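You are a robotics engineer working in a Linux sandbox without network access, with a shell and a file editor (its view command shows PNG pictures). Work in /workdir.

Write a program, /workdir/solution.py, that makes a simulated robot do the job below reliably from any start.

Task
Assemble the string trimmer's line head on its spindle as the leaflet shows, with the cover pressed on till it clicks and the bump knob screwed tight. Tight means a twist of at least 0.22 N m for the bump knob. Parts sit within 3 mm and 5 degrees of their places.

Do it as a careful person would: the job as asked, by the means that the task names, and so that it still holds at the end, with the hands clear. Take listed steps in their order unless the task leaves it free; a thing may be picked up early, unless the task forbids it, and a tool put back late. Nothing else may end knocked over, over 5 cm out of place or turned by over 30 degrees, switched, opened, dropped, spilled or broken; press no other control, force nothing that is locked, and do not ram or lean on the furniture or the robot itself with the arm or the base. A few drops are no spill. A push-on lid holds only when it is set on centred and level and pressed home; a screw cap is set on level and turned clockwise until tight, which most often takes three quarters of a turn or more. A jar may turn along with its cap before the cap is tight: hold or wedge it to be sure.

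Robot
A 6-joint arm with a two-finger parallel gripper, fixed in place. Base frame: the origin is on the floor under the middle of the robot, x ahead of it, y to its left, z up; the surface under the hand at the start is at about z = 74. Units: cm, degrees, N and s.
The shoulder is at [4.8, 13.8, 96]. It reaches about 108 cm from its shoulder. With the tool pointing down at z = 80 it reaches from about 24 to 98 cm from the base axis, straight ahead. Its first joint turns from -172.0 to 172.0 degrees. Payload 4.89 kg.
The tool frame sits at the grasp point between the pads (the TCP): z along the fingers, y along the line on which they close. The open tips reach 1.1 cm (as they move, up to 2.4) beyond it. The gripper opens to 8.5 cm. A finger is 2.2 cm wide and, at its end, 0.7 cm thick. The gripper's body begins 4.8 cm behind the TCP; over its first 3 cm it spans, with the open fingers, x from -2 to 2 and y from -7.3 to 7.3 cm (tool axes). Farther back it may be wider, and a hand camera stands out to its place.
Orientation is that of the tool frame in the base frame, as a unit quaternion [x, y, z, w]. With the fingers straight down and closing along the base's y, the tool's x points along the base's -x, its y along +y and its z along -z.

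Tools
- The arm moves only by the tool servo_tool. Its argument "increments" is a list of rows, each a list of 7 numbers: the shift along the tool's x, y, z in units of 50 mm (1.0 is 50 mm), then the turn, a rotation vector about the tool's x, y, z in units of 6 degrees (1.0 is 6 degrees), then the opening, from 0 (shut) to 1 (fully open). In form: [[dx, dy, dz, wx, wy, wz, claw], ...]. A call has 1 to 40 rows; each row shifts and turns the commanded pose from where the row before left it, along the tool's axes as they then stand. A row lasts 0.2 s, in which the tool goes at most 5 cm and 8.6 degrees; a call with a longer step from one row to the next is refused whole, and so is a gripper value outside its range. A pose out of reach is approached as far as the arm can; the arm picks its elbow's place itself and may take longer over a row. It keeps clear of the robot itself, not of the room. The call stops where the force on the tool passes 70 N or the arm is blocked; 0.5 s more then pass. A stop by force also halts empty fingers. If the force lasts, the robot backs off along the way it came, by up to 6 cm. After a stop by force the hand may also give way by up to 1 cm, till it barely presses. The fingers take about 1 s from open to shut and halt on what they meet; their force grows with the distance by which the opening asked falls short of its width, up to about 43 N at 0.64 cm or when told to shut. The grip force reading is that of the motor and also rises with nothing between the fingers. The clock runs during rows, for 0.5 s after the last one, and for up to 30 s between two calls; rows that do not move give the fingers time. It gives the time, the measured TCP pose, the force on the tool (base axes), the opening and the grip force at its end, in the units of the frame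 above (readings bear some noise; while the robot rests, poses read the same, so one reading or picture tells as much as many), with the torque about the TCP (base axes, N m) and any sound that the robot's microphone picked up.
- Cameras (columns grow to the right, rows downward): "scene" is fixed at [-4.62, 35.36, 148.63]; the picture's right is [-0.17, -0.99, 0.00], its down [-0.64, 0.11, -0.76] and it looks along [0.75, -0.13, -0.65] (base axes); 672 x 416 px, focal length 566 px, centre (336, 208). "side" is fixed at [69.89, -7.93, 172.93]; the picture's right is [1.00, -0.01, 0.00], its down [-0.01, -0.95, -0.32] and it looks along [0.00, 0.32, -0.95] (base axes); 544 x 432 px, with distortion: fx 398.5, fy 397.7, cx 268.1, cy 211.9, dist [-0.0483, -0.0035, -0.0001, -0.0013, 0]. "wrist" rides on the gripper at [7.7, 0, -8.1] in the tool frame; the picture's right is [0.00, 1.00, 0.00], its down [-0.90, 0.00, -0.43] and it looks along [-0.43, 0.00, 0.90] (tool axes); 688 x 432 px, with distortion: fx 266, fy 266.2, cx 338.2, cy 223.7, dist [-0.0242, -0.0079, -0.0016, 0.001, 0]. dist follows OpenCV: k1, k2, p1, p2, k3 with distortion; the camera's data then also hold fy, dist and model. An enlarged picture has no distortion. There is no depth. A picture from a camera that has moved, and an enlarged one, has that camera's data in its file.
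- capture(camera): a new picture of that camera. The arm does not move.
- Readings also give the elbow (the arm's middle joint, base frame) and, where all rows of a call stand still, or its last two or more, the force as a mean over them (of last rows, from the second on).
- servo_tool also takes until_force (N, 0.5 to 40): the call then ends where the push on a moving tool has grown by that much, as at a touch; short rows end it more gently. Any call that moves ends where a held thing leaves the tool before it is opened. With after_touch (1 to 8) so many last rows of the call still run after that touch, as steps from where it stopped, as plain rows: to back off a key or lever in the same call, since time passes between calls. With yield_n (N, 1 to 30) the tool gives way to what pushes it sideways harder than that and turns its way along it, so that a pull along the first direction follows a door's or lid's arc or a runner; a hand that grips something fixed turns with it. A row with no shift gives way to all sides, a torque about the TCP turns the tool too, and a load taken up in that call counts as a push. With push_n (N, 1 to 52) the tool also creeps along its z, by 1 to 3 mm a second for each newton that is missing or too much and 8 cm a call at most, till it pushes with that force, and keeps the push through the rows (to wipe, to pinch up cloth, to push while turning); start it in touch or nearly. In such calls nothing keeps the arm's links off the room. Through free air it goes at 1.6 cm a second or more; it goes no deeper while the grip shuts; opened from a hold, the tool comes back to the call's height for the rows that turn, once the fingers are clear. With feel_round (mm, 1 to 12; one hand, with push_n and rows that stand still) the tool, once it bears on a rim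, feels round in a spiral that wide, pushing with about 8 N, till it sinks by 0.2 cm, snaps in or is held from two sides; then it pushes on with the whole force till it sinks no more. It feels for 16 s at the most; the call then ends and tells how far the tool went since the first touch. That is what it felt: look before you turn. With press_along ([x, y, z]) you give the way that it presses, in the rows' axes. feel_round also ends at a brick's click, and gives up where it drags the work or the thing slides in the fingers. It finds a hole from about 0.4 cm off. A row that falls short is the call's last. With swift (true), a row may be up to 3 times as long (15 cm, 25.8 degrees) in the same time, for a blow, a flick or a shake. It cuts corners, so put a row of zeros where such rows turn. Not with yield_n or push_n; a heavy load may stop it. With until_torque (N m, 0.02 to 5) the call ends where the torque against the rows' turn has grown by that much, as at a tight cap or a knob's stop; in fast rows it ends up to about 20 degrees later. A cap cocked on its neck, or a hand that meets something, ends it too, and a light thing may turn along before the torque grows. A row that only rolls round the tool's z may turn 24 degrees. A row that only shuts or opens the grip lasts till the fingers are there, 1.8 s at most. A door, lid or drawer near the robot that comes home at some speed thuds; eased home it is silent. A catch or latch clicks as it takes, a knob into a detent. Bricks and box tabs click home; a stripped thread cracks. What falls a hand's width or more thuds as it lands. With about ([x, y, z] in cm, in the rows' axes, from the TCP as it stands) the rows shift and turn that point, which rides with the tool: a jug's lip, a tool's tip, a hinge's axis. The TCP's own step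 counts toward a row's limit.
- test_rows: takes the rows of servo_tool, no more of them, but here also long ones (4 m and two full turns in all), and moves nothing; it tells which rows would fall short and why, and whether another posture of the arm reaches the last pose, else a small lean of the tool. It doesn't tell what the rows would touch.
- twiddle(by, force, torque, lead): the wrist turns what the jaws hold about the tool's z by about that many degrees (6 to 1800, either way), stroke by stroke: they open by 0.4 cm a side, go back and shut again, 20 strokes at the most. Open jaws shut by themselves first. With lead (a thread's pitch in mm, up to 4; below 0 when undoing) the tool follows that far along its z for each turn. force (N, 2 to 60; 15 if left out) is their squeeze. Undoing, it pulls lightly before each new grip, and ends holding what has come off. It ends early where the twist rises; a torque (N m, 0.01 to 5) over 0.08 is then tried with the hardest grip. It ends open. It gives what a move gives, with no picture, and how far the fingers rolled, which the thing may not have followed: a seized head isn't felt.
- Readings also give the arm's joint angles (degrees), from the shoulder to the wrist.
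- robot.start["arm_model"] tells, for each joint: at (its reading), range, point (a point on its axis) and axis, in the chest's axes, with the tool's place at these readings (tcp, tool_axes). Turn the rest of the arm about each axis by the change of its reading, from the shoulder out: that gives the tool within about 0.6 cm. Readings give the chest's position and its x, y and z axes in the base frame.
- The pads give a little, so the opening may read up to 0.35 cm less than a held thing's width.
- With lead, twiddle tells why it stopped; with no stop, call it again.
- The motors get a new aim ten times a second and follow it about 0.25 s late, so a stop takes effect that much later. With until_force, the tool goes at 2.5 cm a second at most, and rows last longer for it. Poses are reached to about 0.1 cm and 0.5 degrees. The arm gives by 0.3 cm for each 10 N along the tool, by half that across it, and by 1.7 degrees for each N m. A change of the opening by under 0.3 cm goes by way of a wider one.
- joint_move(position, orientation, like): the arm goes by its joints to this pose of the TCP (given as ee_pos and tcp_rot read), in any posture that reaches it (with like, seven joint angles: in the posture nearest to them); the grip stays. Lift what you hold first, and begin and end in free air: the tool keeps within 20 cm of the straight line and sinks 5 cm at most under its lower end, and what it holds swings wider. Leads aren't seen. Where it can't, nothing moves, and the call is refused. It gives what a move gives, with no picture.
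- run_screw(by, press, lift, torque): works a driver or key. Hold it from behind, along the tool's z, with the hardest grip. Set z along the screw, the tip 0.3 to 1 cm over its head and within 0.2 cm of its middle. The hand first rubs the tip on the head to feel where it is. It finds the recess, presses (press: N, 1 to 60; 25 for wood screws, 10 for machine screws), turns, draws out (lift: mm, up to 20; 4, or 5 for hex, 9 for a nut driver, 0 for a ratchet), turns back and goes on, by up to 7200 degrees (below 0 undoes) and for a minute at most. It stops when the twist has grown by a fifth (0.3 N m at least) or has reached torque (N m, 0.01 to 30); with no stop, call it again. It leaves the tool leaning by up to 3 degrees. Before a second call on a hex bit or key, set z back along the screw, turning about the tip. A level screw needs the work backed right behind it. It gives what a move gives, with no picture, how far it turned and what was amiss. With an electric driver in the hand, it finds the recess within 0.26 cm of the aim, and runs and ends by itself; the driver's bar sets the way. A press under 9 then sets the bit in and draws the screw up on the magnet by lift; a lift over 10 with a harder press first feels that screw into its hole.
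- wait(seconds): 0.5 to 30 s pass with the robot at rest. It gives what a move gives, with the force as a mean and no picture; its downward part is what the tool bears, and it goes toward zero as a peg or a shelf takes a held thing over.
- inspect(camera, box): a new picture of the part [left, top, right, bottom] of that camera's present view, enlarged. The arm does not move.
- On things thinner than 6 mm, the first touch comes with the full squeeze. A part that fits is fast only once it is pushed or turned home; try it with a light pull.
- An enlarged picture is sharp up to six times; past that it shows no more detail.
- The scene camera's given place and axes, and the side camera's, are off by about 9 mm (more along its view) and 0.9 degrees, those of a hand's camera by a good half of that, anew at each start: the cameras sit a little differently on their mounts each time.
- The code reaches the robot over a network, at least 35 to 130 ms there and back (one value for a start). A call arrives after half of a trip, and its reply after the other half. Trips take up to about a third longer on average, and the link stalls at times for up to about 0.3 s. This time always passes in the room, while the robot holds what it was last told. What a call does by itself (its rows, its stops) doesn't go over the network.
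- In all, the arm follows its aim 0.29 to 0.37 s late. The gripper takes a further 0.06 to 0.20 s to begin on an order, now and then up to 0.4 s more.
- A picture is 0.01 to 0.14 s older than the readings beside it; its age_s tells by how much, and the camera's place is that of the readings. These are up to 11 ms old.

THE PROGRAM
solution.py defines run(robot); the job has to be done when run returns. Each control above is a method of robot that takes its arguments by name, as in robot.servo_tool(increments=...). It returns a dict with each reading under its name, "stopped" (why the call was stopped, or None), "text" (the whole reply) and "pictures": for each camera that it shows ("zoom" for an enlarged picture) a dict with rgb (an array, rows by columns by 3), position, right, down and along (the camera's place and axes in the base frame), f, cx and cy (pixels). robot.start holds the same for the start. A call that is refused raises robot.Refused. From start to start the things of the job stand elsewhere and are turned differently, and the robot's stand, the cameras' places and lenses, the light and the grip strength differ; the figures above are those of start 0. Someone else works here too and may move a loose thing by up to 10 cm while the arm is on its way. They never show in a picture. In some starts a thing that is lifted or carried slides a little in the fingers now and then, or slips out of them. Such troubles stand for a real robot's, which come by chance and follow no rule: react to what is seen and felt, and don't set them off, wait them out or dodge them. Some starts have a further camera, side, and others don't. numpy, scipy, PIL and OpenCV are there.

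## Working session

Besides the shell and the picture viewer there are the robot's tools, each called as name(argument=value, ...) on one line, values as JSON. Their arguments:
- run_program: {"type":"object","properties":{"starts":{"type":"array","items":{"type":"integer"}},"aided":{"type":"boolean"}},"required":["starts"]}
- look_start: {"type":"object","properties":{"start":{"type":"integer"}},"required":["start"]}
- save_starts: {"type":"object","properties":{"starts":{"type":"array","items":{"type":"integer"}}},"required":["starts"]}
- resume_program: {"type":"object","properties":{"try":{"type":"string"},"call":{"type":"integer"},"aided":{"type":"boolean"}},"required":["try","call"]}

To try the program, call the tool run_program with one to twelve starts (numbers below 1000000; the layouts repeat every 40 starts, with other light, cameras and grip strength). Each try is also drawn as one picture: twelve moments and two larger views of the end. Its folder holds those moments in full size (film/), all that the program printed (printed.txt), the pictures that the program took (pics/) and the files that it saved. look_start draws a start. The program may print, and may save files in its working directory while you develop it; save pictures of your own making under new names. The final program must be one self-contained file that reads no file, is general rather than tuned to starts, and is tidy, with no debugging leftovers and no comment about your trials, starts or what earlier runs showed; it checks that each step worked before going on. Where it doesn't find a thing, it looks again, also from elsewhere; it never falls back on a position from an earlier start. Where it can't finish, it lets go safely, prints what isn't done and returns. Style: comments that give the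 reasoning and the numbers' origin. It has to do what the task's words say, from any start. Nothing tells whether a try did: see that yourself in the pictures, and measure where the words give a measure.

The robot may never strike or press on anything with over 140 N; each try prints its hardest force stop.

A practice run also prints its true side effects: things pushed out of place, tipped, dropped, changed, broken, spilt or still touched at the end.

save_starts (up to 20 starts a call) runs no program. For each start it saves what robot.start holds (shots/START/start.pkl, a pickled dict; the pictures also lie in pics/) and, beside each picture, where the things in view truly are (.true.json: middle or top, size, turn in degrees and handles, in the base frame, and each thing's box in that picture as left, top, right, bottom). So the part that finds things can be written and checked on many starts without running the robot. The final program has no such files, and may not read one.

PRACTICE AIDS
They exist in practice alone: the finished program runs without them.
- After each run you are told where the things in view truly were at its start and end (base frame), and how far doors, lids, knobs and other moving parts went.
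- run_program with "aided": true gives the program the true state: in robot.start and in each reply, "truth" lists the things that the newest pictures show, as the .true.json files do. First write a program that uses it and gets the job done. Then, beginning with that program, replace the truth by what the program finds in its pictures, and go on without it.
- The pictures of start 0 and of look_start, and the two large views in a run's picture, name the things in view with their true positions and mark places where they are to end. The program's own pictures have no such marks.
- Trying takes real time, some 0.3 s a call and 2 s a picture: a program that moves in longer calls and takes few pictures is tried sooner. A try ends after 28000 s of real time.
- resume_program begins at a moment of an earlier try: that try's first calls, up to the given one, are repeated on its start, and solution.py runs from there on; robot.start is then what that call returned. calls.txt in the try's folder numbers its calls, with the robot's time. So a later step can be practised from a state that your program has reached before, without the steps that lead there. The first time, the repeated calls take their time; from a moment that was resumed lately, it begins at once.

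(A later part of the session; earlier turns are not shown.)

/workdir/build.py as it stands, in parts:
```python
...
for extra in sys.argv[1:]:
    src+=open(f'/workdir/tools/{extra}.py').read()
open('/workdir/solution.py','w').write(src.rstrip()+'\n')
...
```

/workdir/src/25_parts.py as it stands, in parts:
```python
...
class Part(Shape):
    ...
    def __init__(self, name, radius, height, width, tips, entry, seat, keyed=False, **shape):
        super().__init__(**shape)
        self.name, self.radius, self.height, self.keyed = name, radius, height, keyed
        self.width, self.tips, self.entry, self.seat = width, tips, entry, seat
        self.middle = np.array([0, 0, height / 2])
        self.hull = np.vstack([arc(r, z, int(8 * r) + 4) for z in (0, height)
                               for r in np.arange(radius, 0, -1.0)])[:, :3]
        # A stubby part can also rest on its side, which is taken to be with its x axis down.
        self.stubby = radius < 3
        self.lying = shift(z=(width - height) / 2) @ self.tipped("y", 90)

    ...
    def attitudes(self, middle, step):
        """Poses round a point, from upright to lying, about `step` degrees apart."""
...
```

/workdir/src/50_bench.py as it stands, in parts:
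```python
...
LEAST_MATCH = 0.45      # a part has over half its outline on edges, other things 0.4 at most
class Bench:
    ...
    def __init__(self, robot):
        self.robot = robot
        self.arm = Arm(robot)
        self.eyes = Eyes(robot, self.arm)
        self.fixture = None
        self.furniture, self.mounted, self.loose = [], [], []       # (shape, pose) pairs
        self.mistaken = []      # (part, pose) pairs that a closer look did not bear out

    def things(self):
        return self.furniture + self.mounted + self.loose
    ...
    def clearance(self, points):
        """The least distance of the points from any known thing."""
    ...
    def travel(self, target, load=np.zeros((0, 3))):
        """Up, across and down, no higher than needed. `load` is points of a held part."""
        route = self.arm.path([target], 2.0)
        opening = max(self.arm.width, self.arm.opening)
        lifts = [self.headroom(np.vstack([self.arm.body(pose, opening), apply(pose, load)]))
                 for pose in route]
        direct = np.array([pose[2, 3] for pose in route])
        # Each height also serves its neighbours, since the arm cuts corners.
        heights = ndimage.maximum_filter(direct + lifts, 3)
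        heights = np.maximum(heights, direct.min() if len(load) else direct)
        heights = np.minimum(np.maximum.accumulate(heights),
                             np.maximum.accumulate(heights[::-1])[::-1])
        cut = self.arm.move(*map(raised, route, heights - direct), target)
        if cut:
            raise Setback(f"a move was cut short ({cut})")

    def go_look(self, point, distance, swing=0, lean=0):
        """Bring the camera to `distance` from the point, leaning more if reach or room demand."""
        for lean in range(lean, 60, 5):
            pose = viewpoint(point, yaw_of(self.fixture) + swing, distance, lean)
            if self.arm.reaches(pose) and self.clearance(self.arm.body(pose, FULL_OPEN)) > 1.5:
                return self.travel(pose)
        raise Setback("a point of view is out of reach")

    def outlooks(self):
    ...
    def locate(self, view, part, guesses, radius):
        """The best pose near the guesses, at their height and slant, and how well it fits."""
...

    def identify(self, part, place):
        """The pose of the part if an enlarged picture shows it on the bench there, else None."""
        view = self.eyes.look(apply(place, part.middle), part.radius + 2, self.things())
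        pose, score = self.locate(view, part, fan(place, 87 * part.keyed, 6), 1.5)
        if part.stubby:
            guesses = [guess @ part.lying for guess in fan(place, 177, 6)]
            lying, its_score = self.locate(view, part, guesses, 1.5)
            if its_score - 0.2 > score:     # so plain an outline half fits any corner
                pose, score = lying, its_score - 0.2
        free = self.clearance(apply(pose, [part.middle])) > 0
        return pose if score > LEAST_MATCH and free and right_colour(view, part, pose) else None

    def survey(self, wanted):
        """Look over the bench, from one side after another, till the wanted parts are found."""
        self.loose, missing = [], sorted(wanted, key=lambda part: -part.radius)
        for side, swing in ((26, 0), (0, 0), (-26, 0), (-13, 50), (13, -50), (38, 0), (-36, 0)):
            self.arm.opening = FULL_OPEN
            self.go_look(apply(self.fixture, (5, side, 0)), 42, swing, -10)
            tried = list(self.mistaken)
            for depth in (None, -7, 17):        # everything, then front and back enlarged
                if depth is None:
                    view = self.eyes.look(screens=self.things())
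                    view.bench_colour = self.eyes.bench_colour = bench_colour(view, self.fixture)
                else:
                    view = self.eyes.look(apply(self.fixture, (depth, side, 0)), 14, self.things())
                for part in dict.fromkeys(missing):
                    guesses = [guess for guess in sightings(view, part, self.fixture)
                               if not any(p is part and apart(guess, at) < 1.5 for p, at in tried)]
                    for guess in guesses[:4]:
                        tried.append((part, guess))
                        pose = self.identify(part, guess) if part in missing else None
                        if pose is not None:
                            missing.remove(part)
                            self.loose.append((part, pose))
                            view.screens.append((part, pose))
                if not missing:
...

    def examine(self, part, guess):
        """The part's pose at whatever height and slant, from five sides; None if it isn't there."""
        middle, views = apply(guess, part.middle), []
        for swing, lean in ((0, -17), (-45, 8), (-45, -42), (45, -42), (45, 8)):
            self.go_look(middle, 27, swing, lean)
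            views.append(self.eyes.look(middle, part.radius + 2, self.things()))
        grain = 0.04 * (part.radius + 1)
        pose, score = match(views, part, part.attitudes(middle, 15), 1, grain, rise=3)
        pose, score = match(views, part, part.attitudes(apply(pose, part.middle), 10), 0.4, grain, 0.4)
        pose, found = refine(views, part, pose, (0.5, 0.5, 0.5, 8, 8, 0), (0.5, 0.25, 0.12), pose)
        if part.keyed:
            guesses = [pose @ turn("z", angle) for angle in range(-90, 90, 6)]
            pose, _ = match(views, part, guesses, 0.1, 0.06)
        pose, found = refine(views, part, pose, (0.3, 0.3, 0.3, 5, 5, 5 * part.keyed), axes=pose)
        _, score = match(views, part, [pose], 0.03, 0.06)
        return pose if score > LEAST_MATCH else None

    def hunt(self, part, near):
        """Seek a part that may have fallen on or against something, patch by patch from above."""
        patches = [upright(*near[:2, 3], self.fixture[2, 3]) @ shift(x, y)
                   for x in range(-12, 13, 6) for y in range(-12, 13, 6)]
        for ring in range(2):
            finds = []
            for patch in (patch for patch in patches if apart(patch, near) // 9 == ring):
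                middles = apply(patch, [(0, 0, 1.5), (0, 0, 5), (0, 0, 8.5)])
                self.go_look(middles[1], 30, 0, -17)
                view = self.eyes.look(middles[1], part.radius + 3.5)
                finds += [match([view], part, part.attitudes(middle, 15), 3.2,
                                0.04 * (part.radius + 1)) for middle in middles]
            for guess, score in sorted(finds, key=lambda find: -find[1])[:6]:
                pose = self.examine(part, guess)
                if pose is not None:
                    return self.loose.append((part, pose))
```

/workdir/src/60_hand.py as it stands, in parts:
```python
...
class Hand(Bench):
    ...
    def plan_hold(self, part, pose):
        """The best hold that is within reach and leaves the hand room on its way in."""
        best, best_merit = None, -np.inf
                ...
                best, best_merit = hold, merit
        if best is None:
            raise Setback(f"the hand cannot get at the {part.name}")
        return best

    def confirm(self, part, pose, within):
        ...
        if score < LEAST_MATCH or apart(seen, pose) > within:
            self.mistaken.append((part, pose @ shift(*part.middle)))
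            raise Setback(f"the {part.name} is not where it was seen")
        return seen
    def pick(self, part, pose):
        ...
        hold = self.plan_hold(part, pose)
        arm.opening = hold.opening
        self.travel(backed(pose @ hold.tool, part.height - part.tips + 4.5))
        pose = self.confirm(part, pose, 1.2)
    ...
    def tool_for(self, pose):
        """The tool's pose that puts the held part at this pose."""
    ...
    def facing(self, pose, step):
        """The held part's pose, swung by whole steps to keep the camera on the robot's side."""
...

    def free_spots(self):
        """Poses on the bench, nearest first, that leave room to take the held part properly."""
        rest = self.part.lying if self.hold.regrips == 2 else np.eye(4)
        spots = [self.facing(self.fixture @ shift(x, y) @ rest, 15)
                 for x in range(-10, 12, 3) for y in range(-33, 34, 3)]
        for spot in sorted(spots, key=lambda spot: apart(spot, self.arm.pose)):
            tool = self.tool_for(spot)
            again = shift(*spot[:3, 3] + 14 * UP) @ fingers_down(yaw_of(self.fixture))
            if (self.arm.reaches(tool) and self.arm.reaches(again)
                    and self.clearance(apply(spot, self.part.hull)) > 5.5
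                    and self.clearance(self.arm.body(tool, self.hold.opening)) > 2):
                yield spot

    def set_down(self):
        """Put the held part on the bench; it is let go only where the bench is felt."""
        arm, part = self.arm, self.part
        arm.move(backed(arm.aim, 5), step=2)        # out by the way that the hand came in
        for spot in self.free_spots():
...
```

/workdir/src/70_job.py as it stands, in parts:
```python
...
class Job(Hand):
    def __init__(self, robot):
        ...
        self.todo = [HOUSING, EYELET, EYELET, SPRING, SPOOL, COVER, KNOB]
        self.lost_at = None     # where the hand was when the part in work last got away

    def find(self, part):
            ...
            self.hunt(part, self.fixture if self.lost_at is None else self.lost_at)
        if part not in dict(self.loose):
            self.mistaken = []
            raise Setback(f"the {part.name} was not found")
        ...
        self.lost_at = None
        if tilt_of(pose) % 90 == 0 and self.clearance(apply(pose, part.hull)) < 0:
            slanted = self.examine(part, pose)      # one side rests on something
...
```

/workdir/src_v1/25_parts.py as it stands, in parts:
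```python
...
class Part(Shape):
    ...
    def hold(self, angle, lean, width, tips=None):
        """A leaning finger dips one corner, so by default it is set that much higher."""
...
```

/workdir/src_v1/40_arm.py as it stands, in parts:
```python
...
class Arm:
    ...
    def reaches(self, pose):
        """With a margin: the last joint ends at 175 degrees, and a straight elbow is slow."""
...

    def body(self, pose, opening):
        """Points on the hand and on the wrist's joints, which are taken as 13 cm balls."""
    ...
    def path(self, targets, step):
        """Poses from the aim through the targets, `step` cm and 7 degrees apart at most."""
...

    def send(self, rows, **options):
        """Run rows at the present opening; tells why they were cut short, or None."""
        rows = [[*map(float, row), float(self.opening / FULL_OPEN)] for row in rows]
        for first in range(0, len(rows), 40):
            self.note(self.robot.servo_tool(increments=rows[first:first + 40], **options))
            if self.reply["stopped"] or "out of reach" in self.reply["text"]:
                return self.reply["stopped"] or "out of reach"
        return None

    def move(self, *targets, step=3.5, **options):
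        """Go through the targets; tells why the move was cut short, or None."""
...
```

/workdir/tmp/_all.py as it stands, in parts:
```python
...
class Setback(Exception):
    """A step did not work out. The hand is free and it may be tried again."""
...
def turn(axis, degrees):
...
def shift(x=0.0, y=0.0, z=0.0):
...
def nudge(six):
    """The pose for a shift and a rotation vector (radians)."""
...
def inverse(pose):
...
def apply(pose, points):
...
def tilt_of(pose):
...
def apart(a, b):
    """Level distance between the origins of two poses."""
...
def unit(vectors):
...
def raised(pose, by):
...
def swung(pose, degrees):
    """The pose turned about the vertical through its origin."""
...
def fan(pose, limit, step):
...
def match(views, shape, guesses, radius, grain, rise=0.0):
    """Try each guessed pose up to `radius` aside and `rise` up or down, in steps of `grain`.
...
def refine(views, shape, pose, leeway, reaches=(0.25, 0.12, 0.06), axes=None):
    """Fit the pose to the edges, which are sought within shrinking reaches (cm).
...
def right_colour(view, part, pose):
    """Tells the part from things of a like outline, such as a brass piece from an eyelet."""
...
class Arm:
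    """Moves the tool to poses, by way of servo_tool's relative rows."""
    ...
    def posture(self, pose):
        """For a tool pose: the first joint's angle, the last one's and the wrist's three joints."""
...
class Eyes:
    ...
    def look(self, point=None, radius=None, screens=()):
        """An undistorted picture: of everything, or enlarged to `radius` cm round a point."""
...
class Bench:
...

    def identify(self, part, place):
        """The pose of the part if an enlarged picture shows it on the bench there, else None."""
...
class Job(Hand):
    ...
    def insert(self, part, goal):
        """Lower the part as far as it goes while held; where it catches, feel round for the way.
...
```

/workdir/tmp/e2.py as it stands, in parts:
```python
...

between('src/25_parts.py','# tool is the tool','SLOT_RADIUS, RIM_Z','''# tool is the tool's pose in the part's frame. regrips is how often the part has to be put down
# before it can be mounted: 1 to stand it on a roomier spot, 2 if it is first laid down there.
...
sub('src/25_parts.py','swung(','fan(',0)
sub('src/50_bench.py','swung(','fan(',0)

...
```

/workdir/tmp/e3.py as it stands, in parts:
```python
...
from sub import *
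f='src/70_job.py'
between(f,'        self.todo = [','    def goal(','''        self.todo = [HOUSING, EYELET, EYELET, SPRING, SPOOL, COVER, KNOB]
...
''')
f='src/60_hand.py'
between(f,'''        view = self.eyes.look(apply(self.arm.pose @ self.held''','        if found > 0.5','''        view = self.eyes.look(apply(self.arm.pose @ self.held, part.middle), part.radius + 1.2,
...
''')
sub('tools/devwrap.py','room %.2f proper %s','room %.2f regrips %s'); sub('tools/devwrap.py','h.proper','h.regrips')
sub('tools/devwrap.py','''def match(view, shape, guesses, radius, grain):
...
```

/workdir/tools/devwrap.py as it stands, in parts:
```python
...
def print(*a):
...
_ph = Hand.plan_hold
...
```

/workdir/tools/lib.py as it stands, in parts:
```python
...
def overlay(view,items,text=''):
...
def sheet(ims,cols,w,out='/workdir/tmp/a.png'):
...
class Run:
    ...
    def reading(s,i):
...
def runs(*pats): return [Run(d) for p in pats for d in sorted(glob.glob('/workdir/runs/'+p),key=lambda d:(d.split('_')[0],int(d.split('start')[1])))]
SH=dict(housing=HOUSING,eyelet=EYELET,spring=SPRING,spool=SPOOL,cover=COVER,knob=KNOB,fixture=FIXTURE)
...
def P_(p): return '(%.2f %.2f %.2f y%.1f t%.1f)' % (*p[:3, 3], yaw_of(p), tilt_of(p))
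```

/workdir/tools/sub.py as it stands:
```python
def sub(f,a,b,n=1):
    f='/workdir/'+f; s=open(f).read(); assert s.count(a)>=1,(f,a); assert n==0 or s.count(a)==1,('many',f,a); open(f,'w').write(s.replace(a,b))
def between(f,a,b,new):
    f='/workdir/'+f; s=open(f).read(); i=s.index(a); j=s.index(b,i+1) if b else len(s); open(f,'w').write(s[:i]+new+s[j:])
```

```bash
cd /workdir && cat > tmp/e4.py <<'EOF'
import sys; sys.path.insert(0,'/workdir/tools')
from sub import *
f='src/40_arm.py'
sub(f,'''            if self.reply["stopped"] or "out of reach" in self.reply["text"]:
                return self.reply["stopped"] or "out of reach"
''','''            if self.reply["stopped"]:
                return self.reply["stopped"]
''')
sub(f,'''**options)
        # Rows count''','''**options)
        if "out of reach" in self.reply["text"] and abs(self.pose - targets[-1])[:3, 3].max() > 0.5:
            cut = cut or "out of reach"
        # Rows count''')
f='src/50_bench.py'
sub(f,'''        raise Setback("a point of view is out of reach")
''','')
sub(f,'''        """Bring the camera to `distance` from the point, leaning more if reach or room demand."""
''','''        """Bring the camera to `distance` from the point, leaning more if reach or room demand.

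        Where no lean will do, the camera stays where it is.
        """
''')
f='src/60_hand.py'
sub(f,'''on its way in."""''','''on its way in, or None."""''')
sub(f,'''        if best is None:
            raise Setback(f"the hand cannot get at the {part.name}")
''','')
sub(f,'''        arm.opening = hold.opening
''','''        if hold is None:
            raise Setback(f"the hand cannot get at the {part.name}")
        arm.opening = hold.opening
''')
between(f,'    def free_spots(','    def set_down','''    def free_spots(self):
        """Poses on the bench, nearest first, from which the held part can be taken better."""
        part = self.part
        rest = part.lying if self.hold.regrips == 2 else np.eye(4)
        places = [self.fixture @ shift(x, y) for x in range(-10, 12, 3) for y in range(-33, 34, 3)]
        for place in sorted(places, key=lambda place: apart(place, self.arm.pose)):
            for angle in (0, 60, -60):
                spot = swung(self.facing(place @ rest, 1), angle)
                tool = self.tool_for(spot)
                if (self.arm.reaches(tool) and self.clearance(apply(spot, part.hull)) > 5.5
                        and self.clearance(self.arm.body(tool, self.hold.opening)) > 2):
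                    again = self.plan_hold(part, spot)
                    if again and again.regrips < self.hold.regrips:
                        yield spot
                        break

''')
EOF
python tmp/e4.py && python build.py devwrap resume
```

```text
1493 lines
```

resume_program(try="019_start50", call=74, aided=true)

```text
start 50: the program ran to its end; ended at 369 s after 190 calls; force stops 0; side effects: none; picture: runs/023_start50/film.png
truly, at the start (base frame, cm): line head housing middle [4.8, 72.9, 76.1], turned 61.0 degrees; line eyelet middle [31.1, 80.8, 75.0], turned -176.0 degrees; line eyelet middle [1.5, 59.3, 75.0], turned 86.0 degrees; feed spring middle [10.1, 59.1, 74.7], turned -104.0 degrees; wound line spool middle [50.7, 51.7, 76.0], turned -135.0 degrees; spool cover middle [54.8, 75.2, 75.0], turned 106.0 degrees; bump knob middle [18.1, 63.5, 75.1], turned -94.0 degrees
truly, at the end (base frame, cm): line head housing middle [29.0, 63.0, 81.1], turned -1.0 degrees; line eyelet middle [34.0, 63.0, 81.2], turned 179.0 degrees; line eyelet middle [24.0, 63.1, 81.2], turned 0.0 degrees; feed spring middle [10.1, 59.1, 74.7], turned -104.0 degrees; wound line spool middle [50.7, 51.7, 76.0], turned -135.0 degrees; spool cover middle [54.8, 75.2, 75.0], turned 106.0 degrees; bump knob middle [18.1, 63.5, 75.1], turned -94.0 degrees; leaflet middle [28.6, 95.5, 87.3], turned -3.0 degrees
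truly, parts that move: left bar clamp sliding jaw slides from 200 (shut) to -100 (open) mm: -0 at the start, -0 to -0 on the way, -0 at the end
[127] examine eyelet [10.6 -4.9  1.5] t90 -> [10.7 -4.9  1.2] t89 [0.66, 0.78, 0.95, 0.85, 0.78, 0.84]
[188] The line head is assembled, with the cover latched and the knob tight.
[189] cpu 61.0 calls 190 time 368.8
```

resume_program(try="019_start54", call=153, aided=true)

```text
start 54: the program ran to its end; ended at 328 s after 77 calls; force stops 0; side effects: none; picture: runs/024_start54/film.png
truly, at the start (base frame, cm): line head housing middle [60.3, 4.6, 76.1], turned 105.0 degrees; line eyelet middle [64.9, 14.2, 75.0], turned -31.0 degrees; line eyelet middle [51.7, -14.6, 75.0], turned -35.0 degrees; feed spring middle [49.3, -1.9, 74.7], turned 22.0 degrees; wound line spool middle [58.1, -43.2, 76.0], turned 28.0 degrees; spool cover middle [64.0, -25.3, 75.0], turned 33.0 degrees; bump knob middle [83.4, -38.0, 75.1], turned 8.0 degrees; leaflet middle [87.0, -11.0, 87.3], turned -88.0 degrees
truly, at the end (base frame, cm): line head housing middle [58.1, -9.0, 81.1], turned 90.0 degrees; line eyelet middle [58.0, -14.0, 81.2], turned -91.0 degrees; line eyelet middle [58.1, -4.0, 81.2], turned -90.0 degrees; feed spring middle [58.1, -9.0, 80.1], turned -10.0 degrees; wound line spool middle [58.1, -43.2, 76.0], turned 28.0 degrees; spool cover middle [64.0, -25.3, 75.0], turned 33.0 degrees; bump knob middle [83.4, -38.0, 75.1], turned 8.0 degrees; leaflet middle [87.0, -11.0, 87.3], turned -88.0 degrees
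[75] The line head is assembled, with the cover latched and the knob tight.
[76] cpu 16.0 calls 77 time 328.4
```

resume_program(try="019_start55", call=80, aided=true)

```text
start 55: the program ran to its end; ended at 384 s after 247 calls; force stops 0; side effects: none; picture: runs/025_start55/film.png
truly, at the start (base frame, cm): line head housing middle [12.1, 68.9, 76.1], turned 1.0 degrees; line eyelet middle [24.3, 61.5, 75.0], turned -14.0 degrees; line eyelet middle [5.7, 83.8, 75.0], turned -40.0 degrees; feed spring middle [31.1, 55.7, 74.7], turned -20.0 degrees; wound line spool middle [73.2, 53.9, 76.0], turned 23.0 degrees; spool cover middle [60.8, 71.1, 75.0], turned 37.0 degrees; bump knob middle [44.1, 75.8, 75.1], turned 162.0 degrees; throttle cable guide middle [-11.4, 57.1, 74.9], turned 5.0 degrees; vibration damper middle [-12.5, 65.5, 74.9], turned 0.0 degrees; stop switch middle [-19.3, 58.4, 74.9], turned -30.0 degrees; vibration damper middle [-19.5, 65.5, 74.9], turned 0.0 degrees; handle thumb screw middle [-11.8, 75.0, 76.3], turned 0.0 degrees; handle thumb screw middle [-18.2, 75.0, 76.3], turned 0.0 degrees; screw block middle [-15.0, 75.0, 75.3], turned 0.0 degrees
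truly, at the end (base frame, cm): line head housing middle [34.1, 63.0, 81.1], turned 0.0 degrees; line eyelet middle [24.3, 61.5, 75.0], turned -14.0 degrees; line eyelet middle [30.6, 68.6, 75.8], turned -3.0 degrees; feed spring middle [31.1, 55.7, 74.7], turned -20.0 degrees; wound line spool middle [73.2, 53.9, 76.0], turned 23.0 degrees; spool cover middle [60.8, 71.1, 75.0], turned 37.0 degrees; bump knob middle [44.1, 75.8, 75.1], turned 162.0 degrees; leaflet middle [39.2, 95.0, 87.3], turned 9.0 degrees
truly, parts that move: left bar clamp release button slides from 0 (shut) to 5 (open) mm: -0 at the start, -0 to -0 on the way, -0 at the end; left bar clamp sliding jaw slides from 200 (shut) to -100 (open) mm: -0 at the start, -0 to -0 on the way, -0 at the end
[122] Trying again: a move was cut short (out of reach)
[245] Gave up: a move was cut short (out of reach). Not done: eyelet, eyelet, spring, spool, cover, knob.
[246] cpu 103.2 calls 247 time 383.5
```

resume_program(try="019_start56", call=197, aided=true)

```text
start 56: the program ran to its end; ended at 539 s after 225 calls; force stops 0; side effects: none; picture: runs/026_start56/film.png
truly, at the start (base frame, cm): line head housing middle [58.3, 36.7, 76.1], turned -95.0 degrees; line eyelet middle [43.7, 37.0, 75.0], turned 163.0 degrees; line eyelet middle [48.1, 55.7, 75.0], turned 167.0 degrees; feed spring middle [86.6, 25.6, 74.7], turned -91.0 degrees; wound line spool middle [91.6, 5.4, 76.0], turned 173.0 degrees; spool cover middle [100.8, 19.3, 75.0], turned 142.0 degrees; bump knob middle [69.5, 21.8, 75.1], turned 143.0 degrees
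truly, at the end (base frame, cm): line head housing middle [72.1, 31.1, 81.1], turned -45.0 degrees; line eyelet middle [68.6, 34.7, 81.2], turned 135.0 degrees; line eyelet middle [75.6, 27.6, 81.2], turned 135.0 degrees; feed spring middle [73.9, 30.3, 81.1], turned -109.0 degrees; wound line spool middle [91.6, 5.4, 76.0], turned 173.0 degrees; spool cover middle [100.8, 19.3, 75.0], turned 142.0 degrees; bump knob middle [69.5, 21.8, 75.1], turned 143.0 degrees
truly, parts that move: left bar clamp release button slides from 0 (shut) to 5 (open) mm: -0 at the start, -0 to -0 on the way, -0 at the end; left bar clamp sliding jaw slides from 200 (shut) to -100 (open) mm: -0 at the start, -0 to -0 on the way, -0 at the end
[112] Trying again: a move was cut short (out of reach)
[223] Gave up: a move was cut short (out of reach). Not done: spring, spool, cover, knob.
[224] cpu 91.1 calls 225 time 538.8
```

```bash
cd /workdir && for d in 025_start55 026_start56; do echo == $d; grep -v "^     #.*{}$" runs/$d/verbose.txt | cut -c1-420 | head -5; done; cat > tmp/d1.py <<'EOF'
import sys; sys.path.insert(0,'/workdir/tools')
from lib import *
def PP(p):
    pose=shift(*p['ee_pos']); pose[:3,:3]=Rotation.from_quat(p['tcp_rot']).as_matrix(); return pose
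for n,c in (('025_start55',122),('026_start56',112)):
    r=Run(n)
    class Rb: start=dict(r.log[0][2])
    a=Arm(Rb); p=PP(r.reading(c-1)); print(r.reading(c-1)['joint angles'],r.reading(c)['joint angles'])
    print([np.linalg.norm(a.posture(q)[2][2]-a.shoulder).round(1) for q in (p,PP(r.reading(c)))])
    for row in r.log[c][1]['increments']:
        p=p@nudge(np.r_[np.array(row[:3])*5,np.radians(np.array(row[3:6])*6)]); print(np.linalg.norm(a.posture(p)[2][2]-a.shoulder).round(1),end=' ')
    print(P_(p))
print(r.log[0][2]['arm_model'])
EOF
python tmp/d1.py
```

```text
== 025_start55
[1]  FIT eyelet
[97]    survey 96 calls spring(-7,3) eyelet(-2,10) cover(8,-27) knob(13,-10) spool(-9,-39)
     #122 t256 servo {} [32.93, 73.84, 91.39] F [0.2, 0.3, -0.4] w 8.51 {'out of reach, approached as far as the arm can': 'row 5 (row 5: joint 3 at its end (1 is at the shoulder); short by 0.4 cm and 2.0 degrees)'}
[122] Trying again: a move was cut short (out of reach)
[122]  FIT eyelet
== 026_start56
[1]  FIT spring
[77]    survey 76 calls knob(-8,-5) cover(12,-29) spool(-4,-32)
[105]    examine spring [ 0.8 -1.9  1.5] t90 -> [ 0.8 -1.9  1.5] t0 [0.0, 0.0, 0.0, 0.0, 0.0]
     #112 t408 servo {} [80.09, 32.49, 91.76] F [1.0, 0.0, -0.4] w 8.51 {'out of reach, approached as far as the arm can': 'row 9 (row 9: joint 3 at its end (1 is at the shoulder); short by 0.4 cm and 3.0 degrees)'}
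[112] Trying again: a move was cut short (out of reach)
[57.2, 63.1, 0.0, 22.7, 64.2, 85.5, 11.4] [60.3, 73.6, 0.0, 2.3, 50.6, 90.4, -0.2]
[np.float64(80.1), np.float64(81.7)]
80.1 80.5 80.9 81.5 82.1 82.6 83.1 83.4 83.6 83.6 83.6 83.4 83.0 82.5 81.9 81.1 80.6 80.1 80.1 80.1 (22.24 77.01 88.74 y-45.0 t138.0)
[10.3, 56.8, 0.0, 34.2, 79.5, 88.1, 10.1] [16.9, 72.5, 0.0, 4.5, 57.8, 99.1, -23.5]
[np.float64(78.1), np.float64(81.6)]
78.1 78.7 79.3 79.9 80.5 81.0 81.4 81.7 81.9 82.0 82.0 81.9 81.7 81.3 80.8 80.2 79.4 79.4 79.4 (78.34 37.45 90.61 y-90.1 t147.9)
{'at': [-24.68, -0.03, 0.0, 94.09, 94.08, 89.99, -24.69], 'range': [[-170.0, 170.0], [-95.0, 112.0], [0.0, 0.0], [2.0, 164.0], [-66.0, 273.0], [-170.0, 170.0], [-175.0, 175.0]], 'point': [[6.0, 0.0, 0.0], [11.76, 12.54, 0.0], [11.76, 12.54, 0.0], [6.27, 0.65, 42.5], [41.8, -15.68, 39.73], [47.1, -4.14, 39.73], [56.19, -8.32, 29.73]], 'axis': [[0.0, 0.0, 1.0], [0.4176, 0.9086, 0.0], [0.0, 0.0, 0.0], [0.4176, 0.9086, 0.0], [-0.4176, -0.9086, 0.0], [-0.9086, 0.4176, -0.0004], [0.0004, 0.0, -1.0]], 'slides': [False, False, False, False, False, False, False], 'tcp': [56.2, -8.32, 15.53], 'tool_axes': [[-1.0, -0.0001, -0.0004], [-0.0001, 1.0, 0.0], [0.0004, 0.0, -1.0]]}
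```

```bash
cd /workdir && cat > tmp/e5.py <<'EOF'
import sys; sys.path.insert(0,'/workdir/tools')
from sub import *
f='src/40_arm.py'
sub(f,'''            if self.reply["stopped"]:
                return self.reply["stopped"]
''','''            if self.reply["stopped"] or "out of reach" in self.reply["text"]:
                return self.reply["stopped"] or "out of reach"
''')
sub(f,'''        if "out of reach" in self.reply["text"] and abs(self.pose - targets[-1])[:3, 3].max() > 0.5:
            cut = cut or "out of reach"
''','')
sub(f,'''    def body(''','''    def drawn_in(self, pose):
        """The pose, moved towards the shoulder if it lies beyond the arm's stretch."""
        span = self.posture(pose)[2][2] - self.shoulder
        excess = np.hypot(*span[:2]) - np.sqrt((self.stretch - 0.7) ** 2 - span[2] ** 2)
        return shift(*-max(excess, 0) * unit(span[:2])) @ pose

    def body(''')
f='src/50_bench.py'
sub(f,'route = self.arm.path([target], 2.0)','route = [self.arm.drawn_in(pose) for pose in self.arm.path([target], 2.0)]')
sub(f,'''        cut = self.arm.move(*map(raised, route, heights - direct), target)''','''        cut = self.arm.move(*map(self.arm.drawn_in, map(raised, route, heights - direct)), target)''')
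between(f,'    def examine(',None,'''    def examine(self, part, guess):
        """The part's pose at whatever height and slant, from five sides; None if it isn't there."""
        middle, views = apply(guess, part.middle), []
        for swing, lean in ((0, -17), (-45, 8), (-45, -42), (45, -42), (45, 8)):
            self.go_look(middle, 27, swing, lean)
            views.append(self.eyes.look(middle, part.radius + 2, self.things()))
        pose = guess
        for step, radius, rise in ((15, 1, 3), (10, 0.4, 0.4)):
            guesses = part.attitudes(apply(pose, part.middle), step)
            pose, _ = match(views, part, guesses, radius, part.grain, rise)
        pose, _ = refine(views, part, pose, (0.5, 0.5, 0.5, 8, 8, 0), (0.5, 0.25, 0.12), pose)
        if part.keyed:
            guesses = [pose @ turn("z", angle) for angle in range(-90, 90, 6)]
            pose, _ = match(views, part, guesses, 0.1, 0.06)
        pose, _ = refine(views, part, pose, (0.3, 0.3, 0.3, 5, 5, 5 * part.keyed), axes=pose)
        return pose if match(views, part, [pose], 0.03, 0.06)[1] > LEAST_MATCH else None

    def candidates(self, part, patch):
        """From above: the best (pose, score) for the part at three heights over a 6 cm patch."""
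        middles = apply(patch, [(0, 0, 1.5), (0, 0, 5), (0, 0, 8)])
        self.go_look(middles[1], 30, 0, -17)
        view = self.eyes.look(middles[1], part.radius + 3.5)
        finds = [match([view], part, part.attitudes(at, 15), 3.2, part.grain) for at in middles]
        view.screens += self.things()       # which rules out those that lie under something
        return [match([view], part, [pose], 0.1, part.grain) for pose, _ in finds]

    def hunt(self, part, near):
        """Seek a part that may have fallen on or against something, in widening rings."""
        patches = [shift(*near[:2, 3] + (x, y), self.fixture[2, 3])
                   for x in range(-12, 13, 6) for y in range(-12, 13, 6)]
        for ring in range(2):
            finds = [find for patch in patches if apart(patch, near) // 9 == ring
                     for find in self.candidates(part, patch)]
            for guess, _ in sorted(finds, key=lambda find: -find[1])[:6]:
                pose = self.examine(part, guess)
                if pose is not None:
                    return self.loose.append((part, pose))
''')
sub('src/25_parts.py','''        # A stubby''','''        self.grain = 0.04 * (radius + 1)    # for rough searches, where the slant is a guess
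        # A stubby''')
f='src/70_job.py'
between(f,'        self.lost_at = None     #','        if part not in dict(self.loose):\n            self.mistaken','''        self.lost_at = None     # where the hand was when a part last got away

    def lacks(self, part):
        return [kind for kind, _ in self.loose].count(part) < self.todo.count(part)

    def find(self, part):
        """The pose of a loose part, which from now on no longer counts as an obstacle."""
        if self.lacks(part):
            self.survey(self.todo)
        if self.lacks(part):
            self.hunt(part, self.fixture if self.lost_at is None else self.lost_at)
''')
sub(f,'''        self.lost_at = None
        if tilt''','''        if tilt''')
EOF
python tmp/e5.py && python build.py devwrap resume
```

```text
1504 lines
```

resume_program(try="019_start55", call=80, aided=true)

```text
start 55: the program ran to its end; ended at 412 s after 202 calls; force stops 0; side effects: none; picture: runs/027_start55/film.png
truly, at the start (base frame, cm): line head housing middle [12.1, 68.9, 76.1], turned 1.0 degrees; line eyelet middle [24.3, 61.5, 75.0], turned -14.0 degrees; line eyelet middle [5.7, 83.8, 75.0], turned -40.0 degrees; feed spring middle [31.1, 55.7, 74.7], turned -20.0 degrees; wound line spool middle [73.2, 53.9, 76.0], turned 23.0 degrees; spool cover middle [60.8, 71.1, 75.0], turned 37.0 degrees; bump knob middle [44.1, 75.8, 75.1], turned 162.0 degrees; throttle cable guide middle [-11.4, 57.1, 74.9], turned 5.0 degrees; vibration damper middle [-12.5, 65.5, 74.9], turned 0.0 degrees; stop switch middle [-19.3, 58.4, 74.9], turned -30.0 degrees; vibration damper middle [-19.5, 65.5, 74.9], turned 0.0 degrees; handle thumb screw middle [-11.8, 75.0, 76.3], turned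 0.0 degrees; handle thumb screw middle [-18.2, 75.0, 76.3], turned 0.0 degrees; screw block middle [-15.0, 75.0, 75.3], turned 0.0 degrees
truly, at the end (base frame, cm): line head housing middle [34.1, 63.0, 81.1], turned 0.0 degrees; line eyelet middle [29.1, 63.0, 81.2], turned -180.0 degrees; line eyelet middle [39.0, 63.1, 81.2], turned 0.0 degrees; feed spring middle [31.1, 55.7, 74.7], turned -20.0 degrees; wound line spool middle [73.2, 53.9, 76.0], turned 23.0 degrees; spool cover middle [60.8, 71.1, 75.0], turned 37.0 degrees; bump knob middle [44.1, 75.8, 75.1], turned 162.0 degrees; leaflet middle [39.2, 95.0, 87.3], turned 9.0 degrees
truly, parts that move: left bar clamp release button slides from 0 (shut) to 5 (open) mm: -0 at the start, -0 to -0 on the way, -0 at the end; left bar clamp sliding jaw slides from 200 (shut) to -100 (open) mm: -0 at the start, -0 to -0 on the way, -0 at the end
[127] examine eyelet [5.6 3.4 1.5] t0 -> [5.6 3.5 1.7] t1 [0.57, 0.65, 0.92, 0.7, 0.82, 0.72]
[200] The line head is assembled, with the cover latched and the knob tight.
[201] cpu 85.7 calls 202 time 412.1
```

resume_program(try="019_start56", call=197, aided=true)

```text
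start 56: the program ran to its end; ended at 312 s after 55 calls; force stops 0; side effects: none; picture: runs/028_start56/film.png
truly, at the start (base frame, cm): line head housing middle [58.3, 36.7, 76.1], turned -95.0 degrees; line eyelet middle [43.7, 37.0, 75.0], turned 163.0 degrees; line eyelet middle [48.1, 55.7, 75.0], turned 167.0 degrees; feed spring middle [86.6, 25.6, 74.7], turned -91.0 degrees; wound line spool middle [91.6, 5.4, 76.0], turned 173.0 degrees; spool cover middle [100.8, 19.3, 75.0], turned 142.0 degrees; bump knob middle [69.5, 21.8, 75.1], turned 143.0 degrees
truly, at the end (base frame, cm): line head housing middle [72.1, 31.1, 81.1], turned -45.0 degrees; line eyelet middle [68.6, 34.7, 81.2], turned 135.0 degrees; line eyelet middle [75.6, 27.6, 81.2], turned 135.0 degrees; feed spring middle [73.9, 30.3, 81.1], turned -109.0 degrees; wound line spool middle [91.6, 5.4, 76.0], turned 173.0 degrees; spool cover middle [100.8, 19.3, 75.0], turned 142.0 degrees; bump knob middle [69.5, 21.8, 75.1], turned 143.0 degrees; leaflet middle [99.4, 54.8, 87.3], turned -48.0 degrees; handle thumb screw middle [48.2, 72.0, 76.3], turned -45.0 degrees
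[54]          ~~~~^^^^^^^^^^^^
  File "solution.py", line 1327, in fit
    self.fetch(part)
    ~~~~~~~~~~^^^^^^
  File "solution.py", line 1254, in fetch
    self.pick(part, self.find(part))
    ~~~~~~~~~^^^^^^^^^^^^^^^^^^^^^^^
  File "solution.py", line 1120, in pick
    hold = self.plan_hold(part, pose)
  File "solution.py", line 1455, in _ph2
    h = _ph(self, part, pose); t = pose @ h.tool
                                          ^^^^^^
AttributeError: 'NoneType' object has no attribute 'tool'

[54] cpu 23.6 calls 55 time 309.9
```

resume_program(try="019_start52", call=324, aided=true)

```text
start 52: the program ran to its end; ended at 562 s after 31 calls; force stops 0; side effects: none; picture: runs/029_start52/film.png
truly, at the start (base frame, cm): line head housing middle [46.5, 59.7, 76.1], turned 90.0 degrees; line eyelet middle [69.7, 49.8, 75.0], turned 165.0 degrees; line eyelet middle [52.6, 48.7, 75.0], turned 170.0 degrees; feed spring middle [63.1, 49.2, 74.7], turned 30.0 degrees; wound line spool middle [101.5, 20.5, 76.0], turned -112.0 degrees; spool cover middle [89.1, 36.5, 75.0], turned 77.0 degrees; bump knob middle [79.4, 24.0, 75.1], turned -31.0 degrees
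truly, at the end (base frame, cm): line head housing middle [72.1, 38.2, 81.1], turned 135.0 degrees; line eyelet middle [68.5, 41.7, 81.2], turned 135.0 degrees; line eyelet middle [75.6, 34.7, 81.2], turned -45.0 degrees; feed spring middle [72.2, 38.2, 80.1], turned 30.0 degrees; wound line spool middle [72.0, 38.2, 81.8], turned -112.0 degrees; spool cover middle [72.1, 38.2, 82.6], turned 78.0 degrees; bump knob middle [79.4, 24.0, 75.1], turned -31.0 degrees
[29] The line head is assembled, with the cover latched and the knob tight.
[30] cpu 5.7 calls 31 time 562.1
```

```bash
cd /workdir && for d in 028_start56 029_start52; do echo == $d; grep -v "^     #.*{}$" runs/$d/verbose.txt | cut -c1-200 | head -8; done; cat tools/ev.py; python - <<'EOF'
import sys; sys.path.insert(0,'/workdir/tools')
from sub import *
sub('tools/devwrap.py','h = _ph(self, part, pose); t = pose @ h.tool','h = _ph(self, part, pose)\n    if h is None: return print("   no hold", apply(inverse(self.fixture) @ pose, part.middle).round(1), tilt_of(pose).round())\n    t = pose @ h.tool')
from lib import *
ims=[]
for r in runs('02[1-9]*'):
    for e in r.ev:
        if e['kind']=='match' and 'identify' in e['where'] and tilt_of(e['pose'])>45 and e['score']>0.56:
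            v=r.view(e['calls'][0]); ims.append((e['score'],overlay(v,[(SH[e['shape']],e['pose'])],'%s %s %.2f'%(r.name[:3],e['shape'],e['score']))))
print(len(ims)); sheet([i for s,i in sorted(ims,key=lambda x:-x[0])[:16]],4,340)
EOF
```

```text
== 028_start56
[1]  FIT spring
[54]    survey 53 calls knob(-8,-5) cover(12,-29) spool(-4,-32) spring(29,17) TILT 90
[54] Traceback (most recent call last):
  File "solution.py", line 1431, in run
    try: _run(_Proxy(robot))
         ~~~~^^^^^^^^^^^^^^^
  File "solution.py", line 1374, in run
    job.assemble()
== 029_start52
[1]  FIT cover
[9]    survey 8 calls cover(8,-12) knob(-5,-15)
[9]    hold lean 0 swing 0 w 5.0 room 1.26 regrips 0
[19]    watch cover h12.36 [0. 0. 0.] [0. 0. 0.] [0.43, 0.34, 0.38, 0.48] 
     #21 t545 servo {'until_force': 5} [72.18, 38.25, 85.21] F [-0.5, 0.9, 1.0] w 5.21 {'stopped': "stopped in row 11: the force on the tool changed by as much as was asked; the commanded pose now lie
[22]    watch cover h7.52 [0. 0. 0.] [0. 0. 0.] [0.4, 0.37, 0.4, 0.52] 
     #23 t547 servo {'push_n': 20} [72.16, 38.29, 84.65] F [-5.1, -1.6, 20.0] w 5.2 {'mean force': [-2.67, -0.8, 13.24], 'heard': 'snap'}
[29]    seat cover [-0.06  0.04 -0.  ] 0.94 True
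"""ev.py RUN [shape] [from] [to] : list refine events; with 'show' draws them"""
import sys; sys.path.insert(0,'/workdir/tools')
from lib import *
a=sys.argv[1:]; show='show' in a; a=[x for x in a if x!='show']
r=Run(a[0]); sh=a[1] if len(a)>1 else 'all'; lo=int(a[2]) if len(a)>2 else 0; hi=int(a[3]) if len(a)>3 else 99999
ims=[]
for e in r.ev:
    if e['kind']=='refine' and (sh=='all' or e['shape'] in sh.split(',')) and e['calls'][0] is not None and lo<=e['calls'][0]<=hi:
        print(e['calls'],e['shape'],e['where'][-2:],'m%.2f f%.2f'%(e['match'],e['score']),P_(inverse(r.fix)@e['pose']))
        if show and e['shape'] in SH:
            for c,(cp,cf) in zip(e['calls'],e['cam']):
                v=r.view(c); v.pose=cp; v.focal=cf; v.eye=cp[:3,3]
                ims.append(overlay(v,[(SH[e['shape']],e['pose'])],'%d %s m%.2f f%.2f'%(c,e['shape'],e['match'],e['score'])))
if ims: sheet(ims[:16],2 if len(ims)<5 else 3 if len(ims)<10 else 4,688 if len(ims)<5 else 500 if len(ims)<10 else 400)
13
```

View /workdir/tmp/a.png

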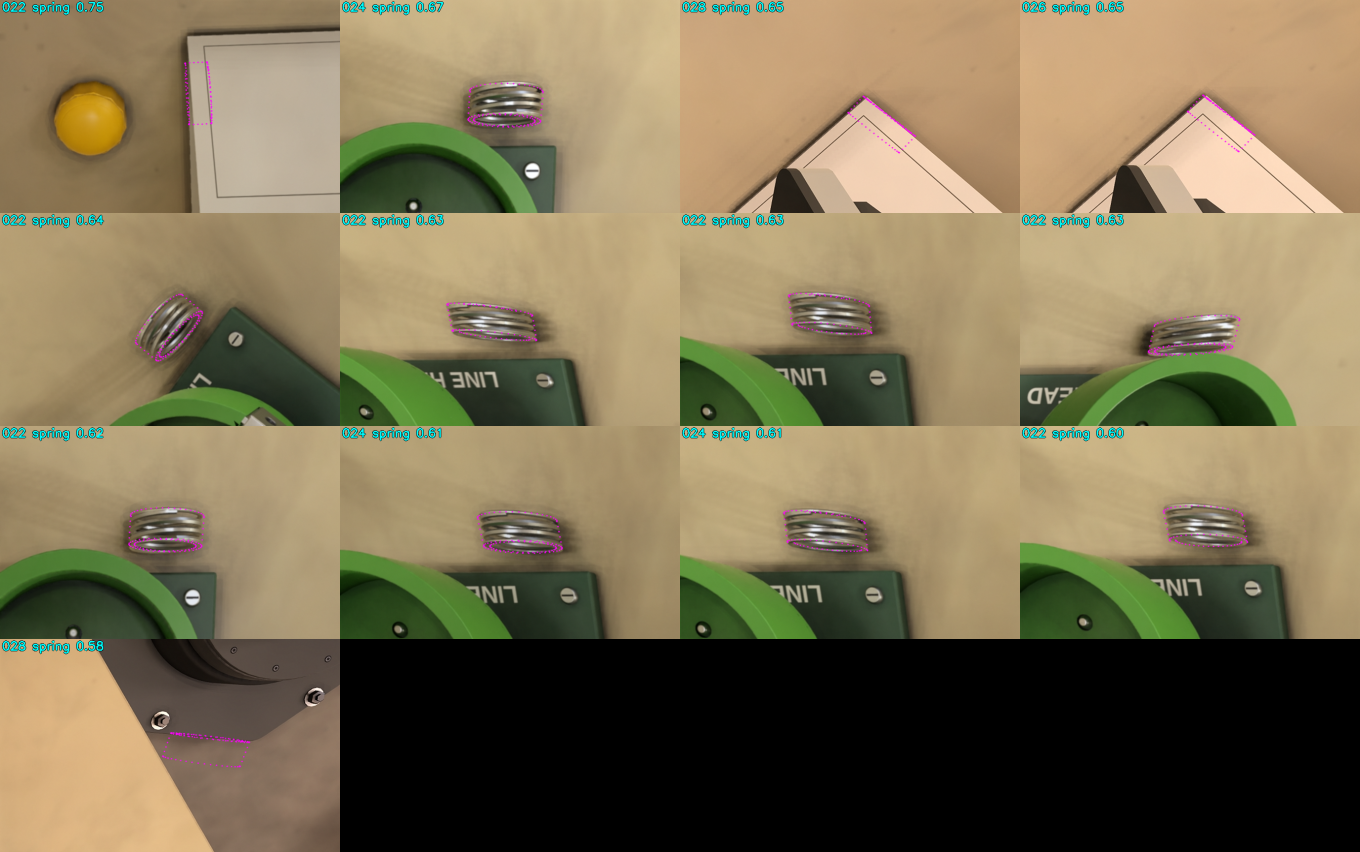

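```bash
cd /workdir && cat > tmp/e6.py <<'EOF'
import sys; sys.path.insert(0,'/workdir/tools')
from sub import *
f='src/50_bench.py'
sub(f,'''        self.mistaken = []      # (part, pose) pairs that a closer look did not bear out
''','''        self.mistaken = []      # (part, pose) pairs that a closer look did not bear out
        self.doubts = {}        # for each part, (pose, score) pairs that need a closer look
''')
between(f,'    def identify(','    def survey','''    def identify(self, part, place):
        """The pose of the part if an enlarged picture shows it standing there, else None."""
        view = self.eyes.look(apply(place, part.middle), part.radius + 2, self.things())
        pose, score = self.locate(view, part, fan(place, 87 * part.keyed, 6), 1.5)
        if part.stubby:
            guesses = [guess @ part.lying for guess in fan(place, 177, 6)]
            lying, its_score = self.locate(view, part, guesses, 1.5)
            if its_score - 0.2 > score:     # so plain an outline half fits any corner
                pose, score = lying, its_score - 0.2
        if score and self.clearance(apply(pose, [part.middle])) > 0 and right_colour(view, part, pose):
            if score > LEAST_MATCH and tilt_of(pose) < 1:
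                return pose
            self.doubts[part].append((pose, score))
        return None

''')
sub(f,'''-part.radius)
''','''-part.radius)
        self.doubts = {part: [] for part in wanted}
''')
between(f,'    def candidates(',None,'''    def candidates(self, part, near):
        """Batches of (pose, score): the survey's doubts, then fits in two rings round a place."""
        yield self.doubts[part]
        offsets = [(x, y) for x in range(-12, 13, 6) for y in range(-12, 13, 6)]
        for ring in range(2):
            finds = []
            for offset in (offset for offset in offsets if np.hypot(*offset) // 9 == ring):
                patch = shift(*near[:2, 3] + offset, self.fixture[2, 3])
                middles = apply(patch, [(0, 0, 1.5), (0, 0, 5), (0, 0, 8)])
                self.go_look(middles[1], 30, 0, -17)        # straight down
                view = self.eyes.look(middles[1], part.radius + 3.5)
                poses = [match([view], part, part.attitudes(middle, 15), 3.2, part.grain)[0]
                         for middle in middles]
                view.screens += self.things()       # this rules out poses under other things
                finds += [match([view], part, [pose], 0.1, part.grain) for pose in poses]
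            yield finds

    def hunt(self, part, near):
        """Seek a part that may have toppled, or fallen on or against something."""
        for finds in self.candidates(part, near):
            tried = []
            for guess, _ in sorted(finds, key=lambda find: -find[1]):
                middle = apply(guess, part.middle)
                if len(tried) < 5 and all(np.linalg.norm(middle - at) > 1 for at in tried):
                    tried.append(middle)
                    pose = self.examine(part, guess)
                    if pose is not None:
                        return self.loose.append((part, pose))
''')
f='src/70_job.py'
sub(f,'tilt_of(pose) % 90 == 0 and self.clearance(apply(pose, part.hull)) < 0:','tilt_of(pose) < 0.1 and self.clearance(apply(raised(pose, 0.3), part.hull)) < 0:')
f='src/60_hand.py'
sub(f,'''        if hold is None:
''','''        if hold is None:
            self.mistaken.append((part, pose))
''')
sub(f,'self.mistaken.append((part, pose @ shift(*part.middle)))','self.mistaken.append((part, pose))')
EOF
python tmp/e6.py && python build.py devwrap resume
```

```text
1520 lines
```

resume_program(try="019_start56", call=197, aided=true)

```text
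start 56: the program ran to its end; ended at 1025 s after 430 calls; force stops 0; side effects: none; picture: runs/030_start56/film.png
truly, at the start (base frame, cm): line head housing middle [58.3, 36.7, 76.1], turned -95.0 degrees; line eyelet middle [43.7, 37.0, 75.0], turned 163.0 degrees; line eyelet middle [48.1, 55.7, 75.0], turned 167.0 degrees; feed spring middle [86.6, 25.6, 74.7], turned -91.0 degrees; wound line spool middle [91.6, 5.4, 76.0], turned 173.0 degrees; spool cover middle [100.8, 19.3, 75.0], turned 142.0 degrees; bump knob middle [69.5, 21.8, 75.1], turned 143.0 degrees
truly, at the end (base frame, cm): line head housing middle [72.1, 31.1, 81.1], turned -45.0 degrees; line eyelet middle [68.6, 34.7, 81.2], turned 135.0 degrees; line eyelet middle [75.6, 27.6, 81.2], turned 135.0 degrees; feed spring middle [73.9, 30.3, 81.1], turned -109.0 degrees; wound line spool middle [91.6, 5.4, 76.0], turned 173.0 degrees; spool cover middle [100.8, 19.3, 75.0], turned 142.0 degrees; bump knob middle [69.5, 21.8, 75.1], turned 143.0 degrees
truly, parts that move: left bar clamp sliding jaw slides from 200 (shut) to -100 (open) mm: -0 at the start, -0 to -0 on the way, -0 at the end
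[275] Trying again: the spring was not found
[428] examine spring [ 0.6 -2.2  5. ] t90 -> [ 0.7 -1.9  7. ] t89 [0.54, 0.56, 0.91, 0.82, 0.67]
[428] Gave up: the hand cannot get at the spring. Not done: spring, spool, cover, knob.
[429] cpu 218.7 calls 430 time 1024.9
```

resume_program(try="019_start52", call=324, aided=true)

```text
start 52: the program ran to its end; ended at 581 s after 42 calls; force stops 0; side effects: none; picture: runs/031_start52/film.png
truly, at the start (base frame, cm): line head housing middle [46.5, 59.7, 76.1], turned 90.0 degrees; line eyelet middle [69.7, 49.8, 75.0], turned 165.0 degrees; line eyelet middle [52.6, 48.7, 75.0], turned 170.0 degrees; feed spring middle [63.1, 49.2, 74.7], turned 30.0 degrees; wound line spool middle [101.5, 20.5, 76.0], turned -112.0 degrees; spool cover middle [89.1, 36.5, 75.0], turned 77.0 degrees; bump knob middle [79.4, 24.0, 75.1], turned -31.0 degrees
truly, at the end (base frame, cm): line head housing middle [72.1, 38.1, 81.1], turned 135.0 degrees; line eyelet middle [68.6, 41.6, 81.2], turned 135.0 degrees; wound line spool middle [72.1, 38.1, 81.8], turned -112.0 degrees; spool cover middle [72.1, 38.1, 82.6], turned 73.0 degrees; bump knob middle [79.4, 24.0, 75.1], turned -31.0 degrees
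[19] examine cover [  8.  -12.1   1. ] t0 -> [  7.9 -12.1   1.3] t4 [0.78, 0.76, 0.88, 0.85, 0.79]
[40] The line head is assembled, with the cover latched and the knob tight.
[41] cpu 11.6 calls 42 time 581.5
```

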